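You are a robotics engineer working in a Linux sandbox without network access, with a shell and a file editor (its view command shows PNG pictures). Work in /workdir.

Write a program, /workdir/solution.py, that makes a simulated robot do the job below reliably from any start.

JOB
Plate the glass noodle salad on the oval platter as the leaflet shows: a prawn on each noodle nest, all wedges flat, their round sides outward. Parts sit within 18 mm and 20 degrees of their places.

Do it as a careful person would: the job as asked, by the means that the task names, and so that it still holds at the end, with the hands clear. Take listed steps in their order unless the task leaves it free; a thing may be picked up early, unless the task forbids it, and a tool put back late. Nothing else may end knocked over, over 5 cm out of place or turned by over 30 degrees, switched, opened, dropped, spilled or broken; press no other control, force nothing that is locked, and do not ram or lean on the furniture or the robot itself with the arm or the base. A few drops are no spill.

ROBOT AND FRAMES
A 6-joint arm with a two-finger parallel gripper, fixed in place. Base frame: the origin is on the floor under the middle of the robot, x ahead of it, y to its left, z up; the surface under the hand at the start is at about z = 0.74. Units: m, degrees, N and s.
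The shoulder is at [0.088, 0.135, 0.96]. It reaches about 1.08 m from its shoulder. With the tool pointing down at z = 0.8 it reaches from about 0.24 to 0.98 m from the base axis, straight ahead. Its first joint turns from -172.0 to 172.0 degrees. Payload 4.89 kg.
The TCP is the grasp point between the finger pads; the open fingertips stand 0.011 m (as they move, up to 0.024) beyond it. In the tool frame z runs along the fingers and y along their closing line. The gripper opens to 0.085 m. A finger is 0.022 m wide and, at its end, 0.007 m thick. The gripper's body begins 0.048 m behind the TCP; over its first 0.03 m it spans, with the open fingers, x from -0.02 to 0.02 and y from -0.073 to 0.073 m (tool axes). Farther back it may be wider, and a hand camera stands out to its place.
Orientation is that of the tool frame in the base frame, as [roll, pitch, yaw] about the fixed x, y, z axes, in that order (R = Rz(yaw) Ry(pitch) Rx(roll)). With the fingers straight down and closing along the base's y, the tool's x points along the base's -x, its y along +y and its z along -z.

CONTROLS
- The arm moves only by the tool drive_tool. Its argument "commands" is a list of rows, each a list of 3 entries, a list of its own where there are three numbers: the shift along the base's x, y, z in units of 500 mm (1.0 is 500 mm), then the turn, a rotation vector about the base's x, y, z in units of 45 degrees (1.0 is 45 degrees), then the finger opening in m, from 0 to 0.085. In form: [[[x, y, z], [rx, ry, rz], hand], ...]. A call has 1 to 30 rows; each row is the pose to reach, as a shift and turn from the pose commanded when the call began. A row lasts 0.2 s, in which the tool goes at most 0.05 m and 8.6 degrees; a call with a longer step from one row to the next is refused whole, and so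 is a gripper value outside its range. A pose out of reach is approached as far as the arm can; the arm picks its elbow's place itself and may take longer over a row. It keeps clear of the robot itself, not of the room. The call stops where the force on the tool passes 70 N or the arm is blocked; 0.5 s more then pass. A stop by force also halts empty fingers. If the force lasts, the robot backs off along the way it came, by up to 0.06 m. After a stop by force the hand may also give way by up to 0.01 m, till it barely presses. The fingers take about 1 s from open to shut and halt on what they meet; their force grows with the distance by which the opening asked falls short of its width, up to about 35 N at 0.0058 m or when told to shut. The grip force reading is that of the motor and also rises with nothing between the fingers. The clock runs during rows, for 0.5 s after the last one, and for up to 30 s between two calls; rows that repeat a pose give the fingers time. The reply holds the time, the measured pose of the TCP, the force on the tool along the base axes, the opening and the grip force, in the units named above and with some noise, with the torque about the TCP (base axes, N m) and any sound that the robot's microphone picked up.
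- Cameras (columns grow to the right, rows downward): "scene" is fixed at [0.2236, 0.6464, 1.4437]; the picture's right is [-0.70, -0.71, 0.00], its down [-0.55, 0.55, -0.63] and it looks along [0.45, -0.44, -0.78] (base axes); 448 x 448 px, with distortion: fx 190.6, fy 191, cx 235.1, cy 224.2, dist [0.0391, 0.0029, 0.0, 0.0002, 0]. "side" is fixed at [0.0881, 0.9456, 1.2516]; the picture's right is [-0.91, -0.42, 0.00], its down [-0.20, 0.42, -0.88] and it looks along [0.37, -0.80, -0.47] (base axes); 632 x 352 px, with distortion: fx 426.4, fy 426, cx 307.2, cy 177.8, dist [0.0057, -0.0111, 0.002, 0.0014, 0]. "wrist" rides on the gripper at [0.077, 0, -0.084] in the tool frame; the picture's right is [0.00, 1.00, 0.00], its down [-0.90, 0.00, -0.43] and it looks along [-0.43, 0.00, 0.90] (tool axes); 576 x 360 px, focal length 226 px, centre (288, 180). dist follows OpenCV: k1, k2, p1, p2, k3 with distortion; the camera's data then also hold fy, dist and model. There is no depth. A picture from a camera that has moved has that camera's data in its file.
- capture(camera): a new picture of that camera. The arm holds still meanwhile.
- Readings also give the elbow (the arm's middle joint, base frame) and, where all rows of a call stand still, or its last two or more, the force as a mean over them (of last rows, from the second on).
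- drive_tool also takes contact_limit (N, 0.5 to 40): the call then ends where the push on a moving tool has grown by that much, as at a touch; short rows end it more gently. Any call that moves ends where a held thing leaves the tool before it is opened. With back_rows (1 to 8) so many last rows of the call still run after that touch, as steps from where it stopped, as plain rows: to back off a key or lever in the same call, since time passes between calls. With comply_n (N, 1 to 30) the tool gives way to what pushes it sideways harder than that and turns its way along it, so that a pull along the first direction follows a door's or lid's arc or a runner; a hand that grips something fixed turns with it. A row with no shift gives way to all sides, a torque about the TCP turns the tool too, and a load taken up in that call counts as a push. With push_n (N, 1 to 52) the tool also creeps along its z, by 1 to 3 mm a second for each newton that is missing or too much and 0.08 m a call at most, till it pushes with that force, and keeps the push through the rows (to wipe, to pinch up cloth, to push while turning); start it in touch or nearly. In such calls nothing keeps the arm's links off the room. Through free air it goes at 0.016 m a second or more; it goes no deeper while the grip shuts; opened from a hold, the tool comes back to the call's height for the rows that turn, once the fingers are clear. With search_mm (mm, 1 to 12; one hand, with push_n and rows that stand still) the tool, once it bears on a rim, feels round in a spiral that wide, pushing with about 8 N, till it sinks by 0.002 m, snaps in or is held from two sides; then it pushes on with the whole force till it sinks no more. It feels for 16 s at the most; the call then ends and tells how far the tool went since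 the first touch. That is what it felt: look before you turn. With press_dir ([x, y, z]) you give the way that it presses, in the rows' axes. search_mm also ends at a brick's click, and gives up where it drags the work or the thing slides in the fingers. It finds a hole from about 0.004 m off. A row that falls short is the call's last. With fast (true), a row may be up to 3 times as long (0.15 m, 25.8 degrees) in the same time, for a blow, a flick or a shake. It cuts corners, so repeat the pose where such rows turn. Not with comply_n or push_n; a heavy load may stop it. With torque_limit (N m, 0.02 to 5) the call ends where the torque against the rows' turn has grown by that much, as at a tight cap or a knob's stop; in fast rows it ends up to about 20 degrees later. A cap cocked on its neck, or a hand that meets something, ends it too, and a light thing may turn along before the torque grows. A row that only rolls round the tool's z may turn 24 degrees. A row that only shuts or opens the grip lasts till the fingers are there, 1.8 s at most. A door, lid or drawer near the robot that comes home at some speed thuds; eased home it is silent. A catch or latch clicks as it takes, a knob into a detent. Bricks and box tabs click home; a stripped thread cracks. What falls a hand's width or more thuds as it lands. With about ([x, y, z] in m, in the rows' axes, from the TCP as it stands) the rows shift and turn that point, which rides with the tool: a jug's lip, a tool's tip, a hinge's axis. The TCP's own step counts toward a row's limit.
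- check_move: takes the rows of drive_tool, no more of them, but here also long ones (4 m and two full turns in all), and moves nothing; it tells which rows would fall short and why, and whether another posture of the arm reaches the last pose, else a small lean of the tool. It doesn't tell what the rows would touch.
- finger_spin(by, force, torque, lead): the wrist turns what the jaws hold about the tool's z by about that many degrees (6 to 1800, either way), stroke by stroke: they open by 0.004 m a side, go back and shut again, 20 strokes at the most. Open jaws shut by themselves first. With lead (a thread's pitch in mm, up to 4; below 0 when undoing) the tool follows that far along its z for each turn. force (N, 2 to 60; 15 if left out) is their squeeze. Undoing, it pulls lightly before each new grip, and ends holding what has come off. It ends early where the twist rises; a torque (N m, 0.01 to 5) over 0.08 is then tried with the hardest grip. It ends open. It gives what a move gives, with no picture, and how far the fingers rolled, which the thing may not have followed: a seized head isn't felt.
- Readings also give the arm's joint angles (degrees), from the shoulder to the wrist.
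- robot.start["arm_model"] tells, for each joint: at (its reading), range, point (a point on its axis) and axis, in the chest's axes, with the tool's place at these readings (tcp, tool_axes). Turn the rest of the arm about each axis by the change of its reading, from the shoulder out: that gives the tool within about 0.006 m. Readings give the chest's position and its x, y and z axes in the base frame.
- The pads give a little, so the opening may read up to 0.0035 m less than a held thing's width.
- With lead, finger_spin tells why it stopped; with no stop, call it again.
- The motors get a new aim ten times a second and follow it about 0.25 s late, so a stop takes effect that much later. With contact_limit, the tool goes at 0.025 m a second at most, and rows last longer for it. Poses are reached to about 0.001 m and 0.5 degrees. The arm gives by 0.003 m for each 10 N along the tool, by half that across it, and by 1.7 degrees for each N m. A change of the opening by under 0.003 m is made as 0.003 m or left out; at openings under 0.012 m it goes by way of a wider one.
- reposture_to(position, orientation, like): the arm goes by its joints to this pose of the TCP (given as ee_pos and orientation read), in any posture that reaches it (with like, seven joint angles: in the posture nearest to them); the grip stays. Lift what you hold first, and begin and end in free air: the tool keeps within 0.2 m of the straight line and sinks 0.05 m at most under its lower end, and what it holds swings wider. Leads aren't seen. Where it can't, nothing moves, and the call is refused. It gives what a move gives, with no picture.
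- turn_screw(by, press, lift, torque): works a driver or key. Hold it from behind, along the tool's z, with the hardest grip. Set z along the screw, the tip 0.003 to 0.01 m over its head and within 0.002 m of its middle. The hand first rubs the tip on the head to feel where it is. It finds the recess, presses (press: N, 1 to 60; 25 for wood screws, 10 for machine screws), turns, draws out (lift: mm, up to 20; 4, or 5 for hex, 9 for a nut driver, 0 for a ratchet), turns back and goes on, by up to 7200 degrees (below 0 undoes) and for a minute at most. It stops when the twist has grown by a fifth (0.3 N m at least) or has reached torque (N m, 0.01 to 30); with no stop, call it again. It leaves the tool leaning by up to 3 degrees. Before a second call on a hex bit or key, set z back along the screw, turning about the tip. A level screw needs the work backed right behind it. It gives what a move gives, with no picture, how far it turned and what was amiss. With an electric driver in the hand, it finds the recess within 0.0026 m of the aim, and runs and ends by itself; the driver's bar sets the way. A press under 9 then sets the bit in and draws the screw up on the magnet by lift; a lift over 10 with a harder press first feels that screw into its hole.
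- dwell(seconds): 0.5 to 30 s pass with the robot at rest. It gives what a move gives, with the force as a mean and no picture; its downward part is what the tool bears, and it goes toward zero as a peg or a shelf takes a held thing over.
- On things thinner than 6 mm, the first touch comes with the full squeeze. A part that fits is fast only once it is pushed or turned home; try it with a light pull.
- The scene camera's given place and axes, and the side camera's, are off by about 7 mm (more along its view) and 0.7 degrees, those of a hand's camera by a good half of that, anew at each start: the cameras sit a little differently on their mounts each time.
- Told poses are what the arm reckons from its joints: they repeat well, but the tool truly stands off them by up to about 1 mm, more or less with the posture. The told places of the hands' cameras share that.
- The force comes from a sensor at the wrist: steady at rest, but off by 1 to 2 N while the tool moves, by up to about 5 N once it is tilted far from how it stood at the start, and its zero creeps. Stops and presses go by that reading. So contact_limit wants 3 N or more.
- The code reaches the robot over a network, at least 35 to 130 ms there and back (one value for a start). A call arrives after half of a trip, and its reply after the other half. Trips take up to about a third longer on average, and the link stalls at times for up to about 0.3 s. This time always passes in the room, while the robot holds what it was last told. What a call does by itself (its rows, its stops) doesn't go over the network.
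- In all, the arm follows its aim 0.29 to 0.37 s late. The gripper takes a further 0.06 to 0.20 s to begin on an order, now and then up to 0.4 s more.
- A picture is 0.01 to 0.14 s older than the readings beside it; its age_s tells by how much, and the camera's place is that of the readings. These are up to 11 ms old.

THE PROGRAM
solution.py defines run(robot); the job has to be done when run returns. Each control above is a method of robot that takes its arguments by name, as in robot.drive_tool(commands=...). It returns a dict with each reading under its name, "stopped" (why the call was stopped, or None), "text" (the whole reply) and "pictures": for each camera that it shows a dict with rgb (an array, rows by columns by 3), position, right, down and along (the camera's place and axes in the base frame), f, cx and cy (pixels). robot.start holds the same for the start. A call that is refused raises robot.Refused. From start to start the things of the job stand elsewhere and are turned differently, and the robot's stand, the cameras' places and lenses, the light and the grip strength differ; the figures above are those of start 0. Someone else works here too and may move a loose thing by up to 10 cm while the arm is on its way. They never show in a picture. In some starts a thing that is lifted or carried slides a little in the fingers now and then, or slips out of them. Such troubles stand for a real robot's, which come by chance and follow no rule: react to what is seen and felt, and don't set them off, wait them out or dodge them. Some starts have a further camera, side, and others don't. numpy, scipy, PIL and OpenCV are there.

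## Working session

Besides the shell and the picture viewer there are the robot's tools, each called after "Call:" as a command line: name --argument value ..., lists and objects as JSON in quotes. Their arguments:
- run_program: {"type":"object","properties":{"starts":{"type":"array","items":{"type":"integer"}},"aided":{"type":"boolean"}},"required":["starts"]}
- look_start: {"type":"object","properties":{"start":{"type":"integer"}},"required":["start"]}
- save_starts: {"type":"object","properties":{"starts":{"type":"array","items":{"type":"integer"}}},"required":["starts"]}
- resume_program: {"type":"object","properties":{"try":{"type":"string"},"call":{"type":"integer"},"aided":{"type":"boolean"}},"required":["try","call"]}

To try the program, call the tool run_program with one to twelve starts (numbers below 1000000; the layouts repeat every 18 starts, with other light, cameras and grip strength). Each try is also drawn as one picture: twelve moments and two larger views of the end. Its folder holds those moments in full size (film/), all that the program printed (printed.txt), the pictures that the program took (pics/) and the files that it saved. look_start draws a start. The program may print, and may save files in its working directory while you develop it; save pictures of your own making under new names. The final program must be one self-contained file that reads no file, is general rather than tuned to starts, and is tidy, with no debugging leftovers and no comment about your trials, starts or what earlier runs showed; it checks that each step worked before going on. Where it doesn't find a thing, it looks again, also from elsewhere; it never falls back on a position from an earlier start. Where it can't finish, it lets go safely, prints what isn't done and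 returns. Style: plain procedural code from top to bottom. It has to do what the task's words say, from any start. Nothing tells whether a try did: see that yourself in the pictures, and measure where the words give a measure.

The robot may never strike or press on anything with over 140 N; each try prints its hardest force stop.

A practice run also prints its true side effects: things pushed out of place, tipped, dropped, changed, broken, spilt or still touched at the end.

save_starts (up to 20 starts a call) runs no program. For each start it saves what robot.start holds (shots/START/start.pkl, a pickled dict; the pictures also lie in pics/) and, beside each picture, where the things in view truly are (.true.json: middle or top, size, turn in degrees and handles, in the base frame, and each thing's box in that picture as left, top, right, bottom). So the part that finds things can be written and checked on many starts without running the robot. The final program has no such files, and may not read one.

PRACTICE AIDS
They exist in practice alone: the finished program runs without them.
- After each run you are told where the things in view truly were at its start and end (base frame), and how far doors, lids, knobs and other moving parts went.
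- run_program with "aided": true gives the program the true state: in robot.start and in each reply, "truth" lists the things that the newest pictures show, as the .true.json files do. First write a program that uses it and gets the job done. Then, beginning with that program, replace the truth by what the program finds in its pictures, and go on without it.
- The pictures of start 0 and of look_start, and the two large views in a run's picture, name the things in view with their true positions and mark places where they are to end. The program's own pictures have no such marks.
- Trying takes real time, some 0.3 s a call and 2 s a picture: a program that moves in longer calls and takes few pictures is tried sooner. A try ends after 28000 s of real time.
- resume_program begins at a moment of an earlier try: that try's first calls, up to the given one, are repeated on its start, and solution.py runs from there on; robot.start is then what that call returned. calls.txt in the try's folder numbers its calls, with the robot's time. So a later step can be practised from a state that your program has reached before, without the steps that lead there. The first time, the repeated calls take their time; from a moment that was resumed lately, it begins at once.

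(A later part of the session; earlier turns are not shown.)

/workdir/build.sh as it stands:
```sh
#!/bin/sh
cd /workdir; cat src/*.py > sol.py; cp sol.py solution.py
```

```bash
cd /workdir && cat src/i_main.py src/z_trace.py; cat exp/drops.py; cat rl.py; cat t17.py t23.py t31.py
```

```text
# ---------------------------------------------------------------- moving a part

def grip_forces(world):
    """Up to three readings of the grip force; single ones may be far off."""
    yield world.state["grip_force"]
    for _ in range(2):
        world.state = world.robot.dwell(seconds=0.5)
        yield world.state["grip_force"]


def grip(world, part, width):
    """Close on a part by small steps until it is held just firmly enough, more firmly if it has slipped before."""
    enough, first, most = SQUEEZE.get(part.kind, WEDGE_SQUEEZE)
    enough *= 1.5 if failures_at(world, part) else 1.0
    forces = []
    for gap in width - np.arange(first, most, GRIP_STEP):
        if world.gap < gap + 0.0032:
            set_fingers(world, gap + 0.0036)
        set_fingers(world, gap)
        forces.append(np.median(list(grip_forces(world))))
        trace("grip", round(world.gap, 4), world.state["finger_gap"], [forces[-1]])
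        if forces[-1] >= enough or len(forces) > 2 and min(forces[-2:]) >= 0.45 * enough:
            return True
    return forces[-1] >= 0.35


def load_of(plan):
    """Points on the held part, in the tool frame."""
    return local(plan.grasp, resting(plan.part)[1])


def lifted(world, plan, pose):
    """The tool's pose raised until it and the held part are at travelling height."""
    return aloft(world, pose, np.r_[hand_points(world.gap), load_of(plan)])


def still_held(world, plan):
    """Whether the part is still between the fingers, by the grip force or, as that may be faint, by sight."""
    if any(force > 0.35 for force in grip_forces(world)):
        trace_held(world, plan, None)
        return True
    kind, views = plan.part.kind, [look(world)]
    frame = carried_along(make_pose(0 * UP, np.eye(3)), plan.grasp, tool_pose(world))
    spread = [0.0015, 0.0015, 0.001] + 3 * [0 if kind in ROUND else 2]
    seen = refine(views, OUTLINE[kind, is_standing(plan.part)], make_pose(frame.p, frame.R @ plan.part.stance), spread)
    trace_held(world, plan, shape_fit(views, kind, seen))
    return shape_fit(views, kind, seen) > 1


def persist(motion):
    """Make a motion, and take it up again after a stop that was not a touch; tells whether it got to its end."""
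    return any(motion() for _ in range(3))


def withdraw(world, gap):
    """Open the fingers and draw them up to travelling height."""
    if world.gap < gap:
        set_fingers(world, gap)
    here = tool_pose(world)
    clear = shifted(here, 0.025 * away_from(here))
    top = aloft(world, clear, hand_points(gap))
    if not drive(world, through(world, [here, clear, top], 0.012)):
        move(world, top, 0.012)


def reach_down(world, pose, gap):
    """Bring the fingers, opened to a gap, to just above a pose; tells whether they got there."""
    set_fingers(world, gap)
    entry = shifted(pose, 0.025 * away_from(pose))
    return travel(world, aloft(world, entry, hand_points(gap))) and feel_to(world, entry) < 0.004


def pick_up(world, plan):
    """Grip a part and lift it to travelling height; tells whether it came along.

    Where the fingertips have little room under them, they feel for the surface and stay just clear of it.
    """
    part = plan.part
    if reach_down(world, plan.pick, plan.entry_gap):
        feel_to(world, shifted(plan.pick, -0.0025 * plan.snug * UP))
        if plan.snug or world.state["stopped"]:
            move(world, shifted(tool_pose(world), 0.0013 * UP))
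    rise = tool_pose(world).p[2] - plan.pick.p[2]
    trace("down", world.state["stopped"], (tool_pose(world).p - plan.pick.p) * 1e3, world.state["force"])
    if np.linalg.norm(tool_pose(world).p - plan.pick.p) > 0.005 or not grip(world, part, plan.grasp.width):
        withdraw(world, plan.entry_gap)
        return False
    plan.grasp.p = plan.grasp.p + rise * resting(part)[0].R[2]
    world.held = plan
    top = lifted(world, plan, tool_pose(world))
    if persist(lambda: move(world, top, 0.012)) and still_held(world, plan):
        world.parts = all_but(world, part)
        return True
    give_up_hold(world)
    return False


def carry(world, plan, step):
    """Take the held part over its goal, and on to a new one if the platter has moved; tells whether it got there."""
    pace = (0.015, 4.0) if plan.part.kind == "bowl" else (0.03, 7.0)
    for _ in range(3):
        over = lifted(world, plan, tool_at(plan.goal, plan.grasp))
        if not (persist(lambda: travel(world, over, load_of(plan), *pace)) and still_held(world, plan)):
            return False
        if not (on_platter(world, plan.goal) and follow_platter(world)):
            return True
        release = (release_at(world, plan.part, plan.grasp, final_goals(world, plan.part, step))
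                   or release_at(world, plan.part, plan.grasp, staging_goals(world, plan.part)))
        if release is None:
            return False
        plan.goal, plan.exit_gap = release
    return False


def put_down(world, pose, gap):
    """Lower the held part until the tool is at the pose or meets something, and let go."""
    persist(lambda: feel_to(world, pose) < 0.002 or "force" in (world.state["stopped"] or ""))
    trace("placed", (tool_pose(world).p - pose.p) * 1e3, world.state["stopped"], world.state["force"], world.state["grip_force"])
    withdraw(world, gap)
    world.held = None


def give_up_hold(world):
    """Set down right here whatever may still be between the fingers."""
    if world.held is not None:
        here = tool_pose(world)
        points = posed(here, np.r_[hand_points(world.gap), load_of(world.held)])
        floor = np.maximum(support(world, points), parts_height(world.parts, points, 0.002))
        put_down(world, shifted(here, (0.001 - (points[:, 2] - floor).min()) * UP), world.gap + 0.005)


def choose_plan(world, part, step):
    """A move straight to the step's place, or one that lays a standing wedge flat; else one to a free spot."""
    goals = staging_goals(world, part, (TIPPED, -TIPPED)) if is_standing(part) else final_goals(world, part, step)
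    plan = plan_move(world, part, goals)
    for roll in (0, 7, -7, 14, -14):
        plan = plan or plan_move(world, part, staging_goals(world, part), roll)
    return plan


def known(world, kind, point, radius):
    return [part for part in world.parts if part.kind == kind and apart(part.p, point) < radius]


def deliver(world, plan, step):
    """Carry the held part to its goal and set it down; tells whether it is then seen there."""
    if not carry(world, plan, step):
        give_up_hold(world)
        return False
    part, goal = plan.part, plan.goal
    put_down(world, tool_at(goal, plan.grasp), plan.exit_gap)
    world.parts.append(make_pose(goal.p, goal.R @ part.stance, kind=part.kind, stance=part.stance, sure=0.0))
    inspect(world, goal.p)
    return bool(known(world, part.kind, goal.p, 0.03))


def look_back(world, part):
    """Look along the way by which a part was carried until it turns up."""
    count = len(known(world, part.kind, part.p, np.inf))
    end = at_height(tool_pose(world).p, part.p[2])
    for spot in np.linspace(end, part.p, int(apart(part.p, end) / 0.1) + 2):
        inspect(world, spot, 0.09)
        if len(known(world, part.kind, part.p, np.inf)) > count:
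            return


def transfer(world, part, step):
    """Look at a part from near by, and move it toward the place of the step or, with no step, aside."""
    plan = choose_plan(world, part, step)
    inspect(world, part.p, liked=plan and plan.pick.R)
    seen = known(world, part.kind, part.p, 0.015)
    if not seen:
        print(f"The {part.kind} is not where it seemed to be.")
        inspect(world, part.p, 0.2)
        return
    part = seen[0]
    if step and fits(world, part, step):
        return
    plan = choose_plan(world, part, step)
    trace_plan(part, plan)
    if plan is None:
        world.stuck.append(part)
        world.failed.clear()
    elif not pick_up(world, plan):
        print(f"The {part.kind} did not come up.")
        world.failed.append(plan.pick)
        inspect(world, part.p)
    elif not deliver(world, plan, step):
        print(f"The {part.kind} did not get to its place.")
        world.failed.append(plan.pick)
        look_back(world, part)


# ---------------------------------------------------------------- the job

LENIENT = 1.6
MOST_TRIES = 9


def fits(world, part, step, slack=1.0):
    """Whether a part lies as a step of the recipe asks."""
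    place = place_of(world, step)
    turned = 0 if part.kind in ROUND else abs(wrap(heading(part.R[:, 0]) - heading(place.R[:, 0])))
    return (part.kind == step[0] and apart(part.p, place.p) < 0.008 * slack and abs(part.p[2] - place.p[2]) < 0.007
            and turned < 10 * slack and tilt_of(part.R) < 11 * slack)


def is_done(world, step):
    """Whether a step is done; less is asked of it once it has been tried a few times."""
    return any(part.sure > 0 and fits(world, part, step, 1.0 if world.tries[step] < 3 else LENIENT) for part in world.parts)


def is_plated(world, part, steps):
    return any(fits(world, part, step, LENIENT) for step in steps)


def spare_parts(world, step):
    """The parts that are free for a step, the nearest first and those that could not be gripped last."""
    other_steps = [other for other in RECIPE if other != step]
    spare = [part for part in world.parts if part.kind == step[0] and not is_plated(world, part, other_steps)]
    place = place_of(world, step)
    return sorted(spare, key=lambda part: apart(part.p, place.p) + sum(apart(part.p, old.p) < 0.01 for old in world.stuck))


def search(world, step):
    """Look for a missing part: at its place, over the whole table, at doubtful sightings, and from lower down."""
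    print(f"Looking for another {step[0]}.")
    inspect(world, place_of(world, step).p, 0.09, turn(UP, 90) @ tool_pose(world).R)
    if spare_parts(world, step):
        return
    take_stock(world, sweep(world))
    hints = [(part.p, 0.065) for part in world.hints if part.kind == step[0]][:4]
    spots = posed(world.table, grid(np.arange(world.near + 0.08, 0.45, 0.14), np.arange(-0.5, 0.6, 0.2), [0.015]))
    for point, standoff in hints + [(spot, 0.15) for spot in spots if np.hypot(*spot[:2]) < 1.05]:
        if spare_parts(world, step):
            return
        inspect(world, point, standoff, turn(UP, heading(point)) @ DOWN)


def in_the_way(world, part, step):
    """What has to go first: a stray part at the step's place, or the nearest neighbour of a part out of reach."""
    if plan_move(world, part, final_goals(world, part, step)):
        return None
    loose = [other for other in world.parts if other is not part and not any(rides_on(top, other) for top in world.parts)]
    near = [other for other in loose if apart(other.p, place_of(world, step).p) < 0.06 and not is_plated(world, other, RECIPE)]
    if not near and any(apart(part.p, old.p) < 0.01 for old in world.stuck):
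        near = sorted((other for other in loose if apart(other.p, part.p) < 0.07), key=lambda other: apart(other.p, part.p))
    return next((other for other in near if choose_plan(world, other, None)), None)


def attempt(world, step):
    """One try at a step of the recipe."""
    world.tries[step] += 1
    trace("step", step, world.tries[step], world.state["time"])
    if not spare_parts(world, step):
        search(world, step)
    spare = spare_parts(world, step)
    if not spare:
        world.tries[step] += MOST_TRIES // 2
    elif not is_done(world, step):
        obstacle = in_the_way(world, spare[0], step)
        transfer(world, *((spare[0], step) if obstacle is None else (obstacle, None)))


def plate(world):
    """Work through the recipe and look the platter over, again while something is amiss."""
    for _ in range(4):
        for step in RECIPE:
            while not is_done(world, step) and world.tries[step] < MOST_TRIES:
                attempt(world, step)
        for x, y in grid([-0.09, 0.0, 0.09], [-0.035, 0.035]):
            inspect(world, posed(world.platter, [x, y, 0.015]), 0.08, turn(UP, heading(world.platter.p)) @ DOWN)
        if all(is_done(world, step) or world.tries[step] >= MOST_TRIES for step in RECIPE):
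            return


def run(robot):
    world = SimpleNamespace(
        robot=robot, state=robot.start, gap=OPEN, held=None,
        shoulder=np.array(robot.start["chest position"]) + [0.06, 0, 0], leaflet=None, cloth=None, boards=[],
        parts=[], hints=[], failed=[], stuck=[], tries=dict.fromkeys(RECIPE, 0))
    trace_start(world)
    if not survey(world):
        print("Not done: the platter was not found.")
        return
    trace_world(world)
    plate(world)
    travel(world, camera_over(world.platter.p * [0.8, 0.8, 1], world.table.p[2] + HIGH, heading(world.platter.p)))
    trace_end(world)
    for step in RECIPE:
        if not is_done(world, step):
            print(f"Not done: the {step[0]} at ({step[1]}, {step[2]}) on the platter.")




import pickle, time
LOG = SimpleNamespace(looks=[], held=[], t0=time.time())
def fmt(a):
    if isinstance(a, (np.ndarray, list)) and len(a) and not isinstance(a[0], str): return str(np.round(np.asarray(a, float), 4).tolist())
    return str(round(float(a), 4)) if isinstance(a, (float, np.floating)) else str(a)
LOG.lines=[]
_print=print
def print(*a):
    LOG.lines.append(' '.join(map(str,a)))
    if not str(a[0]).startswith('.') or 'time' in str(a[0]): _print(*a)
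def trace(*a): print('.', *map(fmt, a))
def show(q):
    t = ''
    T = [t for t in LOG.world.state.get('truth') or [] if q.kind in t['name'] and apart(np.array(t['centre']), q.p) < .02]
    if T: t = f" err{np.round((q.p - T[0]['centre']) * 1e3).astype(int).tolist()},{wrap(heading(q.R[:, 0]) - T[0]['yaw']) * (q.kind not in ROUND):.0f},t{T[0]['tilt']}"
    return f"{q.kind}{np.round(q.p * 1e3).astype(int).tolist()} y{heading(q.R[:, 0]):.0f} t{tilt_of(q.R):.0f}{'F' if q.R[2, 2] < -.5 else ''} s{q.sure:.2f}{t}"
def trace_parts(name, parts): print('.', name, ' | '.join(map(show, parts)))
def trace_look(world, point, views, found):
    LOG.looks.append((point, [v.picture for v in views], world.state.get('truth'), world.platter))
    trace_parts(f'look{len(LOG.looks) - 1}', sorted(found, key=lambda q: apart(q.p, point))[:7])
def trace_plan(part, plan):
    if plan is None: return print('. no plan')
    print(f". plan {part.kind} cost {plan.cost:.1f} width {plan.grasp.width:.4f} entry {plan.entry_gap:.4f} snug {plan.snug} lean {tilt_of(plan.pick.R):.0f} rel {fmt(plan.grasp.p)} goal {fmt(plan.goal.p)} {'' if on_platter(LOG.world, plan.goal) else 'STAGE'}")
def trace_held(world, plan, score):
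    tool = tool_pose(world); frame = carried_along(make_pose(0 * UP, np.eye(3)), plan.grasp, tool)
    T = [t for t in world.state.get('truth') or [] if plan.part.kind in t['name'] and np.linalg.norm(np.array(t['centre']) - frame.p) < .03]
    true = T and f"true {fmt(np.round((T[0]['centre'] - frame.p) @ tool.R * 1e3, 1))} y{wrap(T[0]['yaw'] - heading(frame.R[:, 0])):.0f} t{T[0]['tilt']}"
    print(f". held {plan.part.kind} {score and round(score, 2)} f{world.state['grip_force']} {true}")
def trace_start(world): LOG.world = world
def trace_world(world):
    LOG.survey = dict({k: v for k, v in vars(world).items() if k not in ('robot', 'views')}, pictures=[v.picture for v in world.views])
    LOG.survey = pickle.loads(pickle.dumps(LOG.survey))
    print('. table', fmt([heading(world.table.R[:, 0]), world.near, world.far, world.right, world.left]), 'boards', [fmt(b.half * 2) for b in world.boards], 'leaflet', world.leaflet and fmt(world.leaflet.p))
def trace_end(world):
    for step in RECIPE:
        pl = place_of(world, step)
        for q in world.parts:
            if q.kind == step[0] and apart(q.p, pl.p) < .025: print('. end', step, np.round(local(world.platter, q.p)[:2] * 1e3, 1), round(wrap(heading(q.R[:, 0]) - heading(pl.R[:, 0]))) * (q.kind not in ROUND), round(tilt_of(q.R)), round(q.sure, 2), world.tries[step])
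    print('. time', world.state['time'], 'real', round(time.time() - LOG.t0))
_run = run
def run(robot):
    try: _run(robot)
    finally: open('trace.txt','w').write('\n'.join(LOG.lines)+'\n'); pickle.dump(dict(survey=getattr(LOG, 'survey', None), looks=LOG.looks, held=LOG.held), open('log.pkl', 'wb'))

# ---- dev only: let go of a part on the way now and then, to try the recovery
_rows=rows_to; RNG=None
def rows_to(world,poses):
    global RNG
    RNG=RNG or np.random.default_rng(int(abs(world.mount[0])*1e7)) if hasattr(world,'mount') else None
    rows=_rows(world,poses)
    if world.held is not None and len(rows)>4 and apart(poses[0].p,poses[-1].p)>.1 and not hasattr(world.held,'dropped') and RNG.random()<.3:
        k=int(RNG.integers(len(rows)//3,len(rows))); world.held.dropped=True; trace('DROP',world.held.part.kind,poses[k].p,local(world.platter,poses[k].p))
        for r in rows[max(k-2,0):k+1]: r[2]+=.008
        rows.append(rows[-1][:2]+[float(world.gap)])
    return rows
from off import *
import glob
def load_run(n):
    d=glob.glob(f'runs/{n:03d}_*')[0] if isinstance(n,int) else n
    L=pickle.load(open(d+'/log.pkl','rb')); w=SimpleNamespace(**L['survey']); return w,L['looks']
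def dv(w,pics): return [develop(make_view(p,w.mount),w.white) for p in pics]
def refind(w,look,radius=.072):
    point,pics,T,w.platter=look; V=dv(w,pics); steps=np.arange(-radius-.03,radius+.03,.002)
    return V,find_parts(w,V,point,radius)
# refit all looks of a run against truth
from rl import *
import sys
from multiprocessing import Pool
def one(a):
    n,i=a
    w,L=RUN[n]; t0=time.time(); V,F=refind(w,L[i]); dt=time.time()-t0
    point,_,T,_=L[i]; out=[]
    for t in T or []:
        P=np.array(t['centre']); k=kind_of(t)
        if k=='other' or apart(P,point)>.072 or not all(in_sight(w,v,P) for v in V): continue
        m=[f for f in F if f.kind==k and apart(f.p,P)<.015]
        cov=k=='nest' and any('prawn' in u['name'] and apart(np.array(u['centre']),P)<.02 for u in T)
        if cov: k='nestcov'
        if k=='prawn' and P[2]>.77: k='prawnup'
        if not m: out.append((k,n,i,apart(P,point),None)); continue
        f=m[0]; out.append((k,n,i,apart(P,point),[*((f.p-P)*1e3),wrap(heading(f.R[:,0])-t['yaw'])*(f.kind not in ROUND),tilt_of(f.R)-t['tilt']+180*(f.R[2,2]<-.5),f.sure]))
    for f in F:
        if f.sure>.85 and apart(f.p,point)<.072 and f.kind not in('bowl','lime') and not any(kind_of(t)==f.kind and apart(np.array(t['centre']),f.p)<.015 for t in T or []): out.append(('false',n,i,apart(f.p,point),[f.kind,f.p.round(3),round(f.sure,2)]))
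    return out,dt
RUN={n:load_run(n) for n in sys.argv[1:] for n in [int(n) if n.isdigit() else n]}
with Pool(2) as p: R=p.map(one,[(n,i) for n in RUN for i in range(len(RUN[n][1]))])
print('time/look',np.mean([r[1] for r in R]))
E={}
for o in sum((r[0] for r in R),[]):
    k,n,i,d,e=o
    if k=='false': print(o); continue
    if e is None:
        if k!='nestcov': print('miss',k,n,i,round(d,3))
        continue
    E.setdefault(k,[]).append(e)
    if k!='nestcov' and (np.abs(e[:3]).max()>3.5 or abs(e[3])>7 or abs(e[4])>7 or e[5]<1): print(k,n,i,round(d,3),np.round(e,1))
for k,e in E.items(): e=np.array(e); print(k,len(e),'med',np.median(e,0).round(1),'sd',e.std(0).round(1),'sure pct',np.percentile(e[:,5],[0,10,50]).round(2))
# crops of looks: python t23.py dir i,j,k [size]
from rl import *
w,L=load_run('runs/'+sys.argv[1]); ims=[]; size=float(sys.argv[3]) if len(sys.argv)>3 else .1
for i in map(int,sys.argv[2].split(',')):
    V,F=refind(w,L[i]); P=L[i][0]; f=min(F,key=lambda f:apart(f.p,P)) if F else None
    for v in V:
        im=crop(v,P,f and (OUTLINE[f.kind,tilt_of(f.R)>45],f),size,220); cv2.putText(im,f'{i} '+(f'{f.kind} t{tilt_of(f.R):.0f} s{f.sure:.2f}' if f else ''),(3,14),0,.45,(255,255,255)); ims.append(im)
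cv2.imwrite('pics/a.png',mont(ims,6))
# whole pictures of looks: python t31.py dir i,j
from rl import *
w,L=load_run('runs/'+sys.argv[1]); ims=[]
for i in map(int,sys.argv[2].split(',')):
    V,F=refind(w,L[i],.084)
    for v in V:
        im=v.picture['rgb'][...,::-1].copy()
        for f in F:
            px,nn=outline_in(v,OUTLINE[f.kind,tilt_of(f.R)>45],f.p[None],f.R[None])
            for q in px[0][np.abs(nn[0]).sum(1)>0][::2]: cv2.circle(im,tuple(np.round(q).astype(int)),0,(255,255,0),-1)
        cv2.putText(im,str(i),(3,14),0,.45,(255,255,255)); ims.append(im)
cv2.imwrite('pics/a.png',mont(ims,2))
```

```bash
cd /workdir && cat off.py ed.py t12.py t14.py; ls runs
```

```text
import pickle,numpy as np,cv2,time,sys
import sol
from sol import *
from builtins import print
from tools_mont import mont
CAL=pickle.load(open('data/cal.pkl','rb'))
def kind_of(t): return ([k for k in SIZE if k in t['name']]+['other'])[0]
def load(s):
    D=pickle.load(open(f'data/d{s}.pkl','rb')); T=D['truth']; c=CAL[s]
    plat=make_pose([c[0],c[1],.746],turn(UP,np.degrees(c[2])))
    V=[make_view(r['pictures']['wrist'],c[3:9]) for r in D['survey']]
    px=project(V[1],posed(plat,oval(1.09)+[0,0,.005])); w=sample(V[1].picture['rgb'],px)
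    white=np.median(log_colour(w[(w.min(1)>60)&(px[:,1]<200)]),0)
    for v in V: develop(v,white)
    C=[(t,[develop(make_view(r['pictures']['wrist'],c[3:9]),white) for r in ps]) for t,ps in D['close']]
    return D,plat,V,C,white
def crop(v,P,draw=None,size=.08,n=200):
    uv=project(v,P); d=(P-v.at)@v.axes[2]; w=size*226/d; k=n/w
    M=np.array([[k,0,n/2-k*uv[0]],[0,k,n/2-k*uv[1]]])
    im=cv2.warpAffine(v.picture['rgb'],M,(n,n),flags=cv2.INTER_CUBIC)[...,::-1].copy()
    if draw is not None:
        px,nn=outline_in(v,draw[0],draw[1].p[None],draw[1].R[None])
        for q,m in zip(px[0],nn[0]):
            if np.abs(m).sum()>0: cv2.circle(im,tuple(np.round(M@np.r_[q,1]).astype(int)),1,(255,255,0),-1)
    return im
def seen(v,P):
    return sample(v.free,project(v,P+ring(.022,0,8))).min()>.5 and (P-v.at)@v.axes[2]>.05
def edit(p, *pairs):
    s=open(p).read()
    for a,b in pairs:
        if isinstance(a,tuple):
            i=s.index(a[0]); j=s.index(a[1],i) if a[1] else len(s); s=s[:i]+b+s[j:]
        else:
            assert s.count(a)==1,(p,a,s.count(a)); s=s.replace(a,b)
    open(p,'w').write(s)
from t11 import *
ims=[]; G={}
for s in map(int,sys.argv[1:]):
    D,w,C=world_of(s); t0=time.time()
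    P=sheet(w.table,np.arange(w.near-.02,w.far,.002),np.arange(w.right,w.left,.002))
    F=find_parts(w,w.views,w.table.p,.7); T=D['truth'][1:]; used=set(); out=[]
    for t in T:
        k=kind_of(t); c=np.array(t['centre']); m=[i for i,f in enumerate(F) if f.kind==k and apart(f.p,c)<.015]
        if not m:
            if any(in_sight(w,v,c) for v in w.views): out.append(f'MISS {k} {c}'); ims.append(crop(min([v for v in w.views if in_sight(w,v,c)],key=lambda v:np.linalg.norm(v.at-c)),c,None,.09,130))
            continue
        f=F[m[0]]; used.add(m[0]); e=(f.p-c)*1e3; dy=wrap(heading(f.R[:,0])-t['yaw'])*(k not in ROUND); G.setdefault(k,[]).append(f.sure)
        if abs(e).max()>7 or abs(dy)>20 or (abs(tilt_of(f.R)-t['tilt'])>12 and k!='nest') or f.sure<.95: out.append(f'{k} e{e.round()} dy{dy:.0f} t{t["tilt"]}/{tilt_of(f.R):.0f} s{f.sure:.2f}')
    for i,f in enumerate(F):
        if i not in used and f.sure>.85:
            out.append(f'+{f.kind}:{f.sure:.2f}'+(f't{tilt_of(f.R):.0f}' if tilt_of(f.R)>1 else ''))
            if f.kind not in('lime','bowl') and f.sure>.9: ims.append(crop(min([v for v in w.views if seen(v,f.p)] or w.views,key=lambda v:np.linalg.norm(v.at-f.p)),f.p,(OUTLINE[f.kind,tilt_of(f.R)>45],f),.09,130))
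    print(s,round(time.time()-t0),' | '.join(out),flush=True)
for k,g in G.items(): print(k,np.percentile(g,[0,5,25,50]).round(2))
if ims: cv2.imwrite(f'pics/a{sys.argv[1]}.png',mont(ims[:36],12))
from t11 import *
import os
def prep(s):
    f=f'data/plan{s}.pkl'
    if os.path.exists(f): return pickle.load(open(f,'rb'))
    D,w,C=world_of(s); w.state={k:v for k,v in D['start'].items() if k!='pictures'}; w.shoulder=np.array([.06,0,.96]); w.failed=[]; w.gap=OPEN
    if w.platter.R[:,1]@w.table.R[:,0]<0: w.platter.R=turn(UP,180)@w.platter.R
    F=find_parts(w,w.views,w.table.p,.7)
    for t in D['truth'][1:]:
        k=kind_of(t); q=make_pose(t['centre'],turn(UP,t['yaw']))
        if t['tilt']>3: q=min((settled(w,k,q,m) for m in (0,-.003,.003)),key=lambda q:abs(tilt_of(q.R)-t['tilt']))
        w.parts.append(make_pose(q.p,q.R,kind=k,stance=np.eye(3),tilt=t['tilt'],sure=2))
    for k in('lime','bowl'):
        f=[f for f in F if f.kind==k and not any(clashes(f,o) for o in w.parts)]
        if f: f[0].tilt=round(tilt_of(f[0].R)); w.parts.append(f[0])
    w.views=None; pickle.dump(w,open(f,'wb') if isinstance(f,str) else open(f'data/plan{s}.pkl','wb')); return w
if __name__=='__main__':
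  for s in map(int,sys.argv[1:]):
    w=prep(s); out=[] if len(w.parts)==17 else [f'only {len(w.parts)}'];t0=time.time()
    for step in RECIPE:
        c=sorted([p for p in w.parts if p.kind==step[0] and not on_platter(w,p)],key=lambda p:apart(p.p,place_of(w,step).p))
        if not c: continue
        p=c[0]; tag=''
        if is_standing(p): out.append(f'push {plan_push(w,p) is not None}')
        pl=plan_move(w,p,final_goals(w,p,step))
        if pl is None: pl=choose_plan(w,p,step); tag='STAGE'
        if pl is None: out.append(f'NONE {p.kind} {p.p.round(3)} t{p.tilt}')
        else:
            pts=np.r_[hand_points(pl.grasp.width),load_of(pl)]
            r=route(w,aloft(w,pl.pick,pts),aloft(w,tool_at(pl.goal,pl.grasp),pts),pts,[q for q in w.parts if q is not p])
            vp=next(viewpoints(w,p.p,.065,pl.pick.R),None)
            if pl.cost>5.5 or tag or r is None or len(r)>2 or vp is None: out.append(f'{tag}{p.kind}{p.p[:2].round(3)} t{p.tilt} c{pl.cost:.1f} w{pl.grasp.width:.3f} lean{tilt_of(pl.pick.R):.0f} snug{int(pl.snug)} r{r and len(r)} {"NOVIEW" if vp is None else ""}')
        q=place_of(w,step); p.p,p.R,p.stance=q.p,q.R,np.eye(3)
    print(s,round(time.time()-t0),' | '.join(out),flush=True)
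002_start0
003_start0
004_start0
005_start0
005_start13
005_start2
005_start5
006_start0
006_start1
006_start2
006_start3
006_start4
006_start5
006_start6
006_start7
006_start8
007_start10
007_start11
007_start12
007_start13
007_start14
007_start15
007_start16
007_start17
007_start9
008_start3
009_start0
009_start17
009_start6
009_start8
010_start0
010_start8
011_start18
011_start27
011_start30
011_start35
012_start36
012_start53
012_start54
012_start71
012_start72
012_start90
013_start17
013_start35
013_start53
013_start71
014_start19
014_start20
014_start22
014_start23
014_start25
014_start28
014_start29
014_start31
014_start32
014_start33
014_start34
```

View /workdir/start0/pics/000_scene.png

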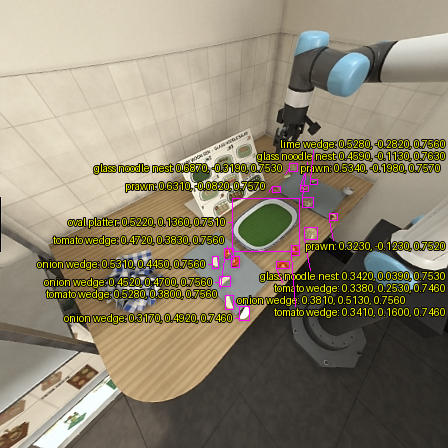

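```bash
cd /workdir && export OMP_NUM_THREADS=1 OPENBLAS_NUM_THREADS=1 && ./build.sh && cat src_v014/*.py > solution.py && python t31.py 014_start22 5,11,26 && cut -c1-260 runs/014_start22/trace.txt | sed -n 1,60p
```

```text
. short stopped in row 16: the force on the tool changed by as much as was asked; the commanded pose now lies on the row's line, as far along as the tool got [0.4128, 0.4535, 0.7702] [-2.6, -1.9, 8.3] 0.0 27.6 38.7 [0.0, -0.0003, -0.0201] [38.6, 31.2, 0.0, 111
. touch [0.4128, 0.4535, 0.7702] [-2.6, -1.9, 8.3] stopped in row 16: the force on the tool changed by as much as was asked; the commanded pose now lies on the row's line, as far along as the tool got
. calibrated [0.4128, 0.4532, 0.7461] 138.1837 [1.9748, 0.1499, 11.1284, 5.8557, -3.1747, -0.0033] 874
. stock onion[417, 671, 747] y-7 t0 s1.68 err[-1, 0, 1],1,t0 | nest[600, 289, 763] y0 t0 s1.65 err[-1, 1, 0],0,t0 | tomato[466, 626, 747] y116 t0 s1.53 err[-2, 0, 1],0,t0 | onion[194, 672, 757] y55 t0 s1.48 err[-1, 0, 1],1,t0 | tomato[245, 643, 757] y-28 t0 s1
. table [45.1688, -0.2261, 0.5697, -0.6565, 0.7494] boards ['[0.305, 0.2305]', '[0.308, 0.19]'] leaflet [0.543, 0.6399, 0.7401]
. step ('nest', -0.058, 0.0, 0) 1 69.5
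. look0 nest[339, 255, 753] y0 t0 s1.58 err[-2, -1, 0],-0,t0
. plan nest cost 1.7 width 0.0518 entry 0.0648 snug False lean 0 rel [-0.0, -0.0, 0.0127] goal [0.3696, 0.4918, 0.7596] 
. down None [-0.4776, -0.9238, -0.1543] [0.0, 0.3, 0.1]
. grip 0.051 0.0516 [0.5]
. grip 0.0506 0.0513 [1.8]
. held nest None f2.5 true [-2.1, 0.0, 0.7] y8 t0
. held nest None f1.5 true [-2.8, -0.4, 0.8] y9 t0
. platter [-0.2766, 0.2481, 0.0] 0.0395 78
. placed [0.5192, -0.3449, 0.5] None [-0.5, 0.1, -0.6] 1.6
. look1 nest[371, 494, 759] y0 t0 s1.77 err[-1, 1, 0],-0,t0
. step ('nest', 0.0, 0.0, 0) 1 135.4
. look2 nest[600, 288, 763] y0 t0 s2.14 err[-1, 0, 0],0,t0
. plan nest cost 1.7 width 0.0518 entry 0.0648 snug False lean 0 rel [-0.0, -0.0, 0.0127] goal [0.4128, 0.4532, 0.7596] 
. down None [0.4292, -0.1142, 0.6457] [0.0, 0.4, 0.1]
. grip 0.051 0.0513 [0.9]
. held nest None f0.9 true [-1.1, 0.1, -1.3] y-35 t0
. held nest 0.33 f0.1 []
. placed [0.0, 0.2, -0.2739] None [-0.3, 0.8, -0.1] 0.1
The nest did not get to its place.
. look3 nest[371, 493, 759] y0 t0 s2.00 err[-1, 0, 0],-0,t0
. look4 
. look5 nest[568, 320, 770] y1 t16 s1.12 err[-2, 1, 4],-0,t99
. step ('nest', 0.0, 0.0, 0) 2 173.7
. look6 
The nest is not where it seemed to be.
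. look7 nest[568, 320, 770] y1 t17 s0.81 err[-2, 1, 4],-0,t99 | prawn[633, 195, 757] y-42 t0 s1.57 err[0, 1, 0],3,t0
. step ('nest', 0.0, 0.0, 0) 3 182.0
. look8 nest[803, 268, 759] y-1 t16 s1.56 err[-2, 1, -1],0,t17
. plan nest cost 1.7 width 0.0520 entry 0.0650 snug False lean 16 rel [-0.0, 0.0, 0.0126] goal [0.4128, 0.4532, 0.7596] 
. down None [0.7877, -0.0594, 0.0989] [-0.8, 0.4, -0.4]
. grip 0.0512 0.0516 [1.4]
. held nest None f0.7 true [-1.1, 0.2, -0.6] y-142 t17
. held nest None f0.9 true [-1.1, 0.5, -0.9] y-142 t2
. platter [-0.0417, 0.2628, 0.0] 0.1038 76
. placed [0.3103, -0.0539, 0.1847] None [-0.5, 0.8, -0.7] 1.1
. look9 nest[414, 454, 759] y0 t0 s1.65 err[0, 1, 0],0,t0 | nest[371, 494, 759] y0 t0 s1.82 err[-1, 1, 0],-0,t0
. step ('nest', 0.058, 0.0, 0) 1 216.0
Looking for another nest.
. look10 nest[414, 452, 759] y0 t0 s1.96 err[0, -1, 0],0,t0
. stock nest[371, 494, 759] y0 t0 s1.77 err[-1, 1, 0],-0,t0 | nest[414, 454, 759] y0 t0 s1.65 err[0, 1, 0],0,t0 | bowl[713, 51, 752] y0 t0 s1.80 | lime[707, 164, 757] y-61 t0 s1.48 err[0, 1, 1],1,t0 | tomato[246, 643, 757] y-28 t0 s1.47 err[0, 1, 1],0,t0 | pra
. look11 nest[568, 320, 770] y1 t17 s0.84 err[-2, 1, 4],-0,t99
The nest is not where it seemed to be.
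. look12 nest[567, 320, 770] y1 t17 s0.87 err[-3, 1, 4],-0,t99 | prawn[632, 195, 757] y-45 t0 s1.63 err[-1, 1, 0],0,t0
. step ('nest', 0.058, 0.0, 0) 2 276.2
Looking for another nest.
. look13 nest[414, 452, 759] y0 t0 s1.86 err[0, -1, 0],0,t0 | lime[422, 350, 753] y-161 t0 s0.76
. stock nest[371, 494, 759] y0 t0 s1.77 err[-1, 1, 0],-0,t0 | nest[414, 454, 759] y0 t0 s1.65 err[0, 1, 0],0,t0 | bowl[713, 50, 752] y0 t0 s1.86 | lime[816, 104, 747] y-93 t0 s1.42 | onion[195, 672, 757] y54 t0 s1.42 err[0, 0, 1],0,t0 | prawn[644, 23, 747] y-7
. look14 
The nest is not where it seemed to be.
. look15 nest[567, 320, 770] y1 t17 s0.81 err[-3, 1, 4],-0,t99 | prawn[633, 195, 757] y-45 t0 s1.66 err[0, 1, 0],0,t0
. step ('nest', 0.058, 0.0, 0) 3 339.7
Looking for another nest.
. look16 nest[413, 453, 759] y0 t0 s1.87 err[-1, 0, 0],0,t0 | lime[424, 351, 753] y-150 t0 s0.77
. stock nest[371, 494, 759] y0 t0 s1.77 err[-1, 1, 0],-0,t0 | nest[414, 454, 759] y0 t0 s1.65 err[0, 1, 0],0,t0 | bowl[713, 51, 752] y0 t0 s1.87 | tomato[246, 643, 757] y-28 t0 s1.48 err[0, 1, 1],-0,t0 | lime[816, 103, 747] y-95 t0 s1.44 | tomato[467, 626, 747
```

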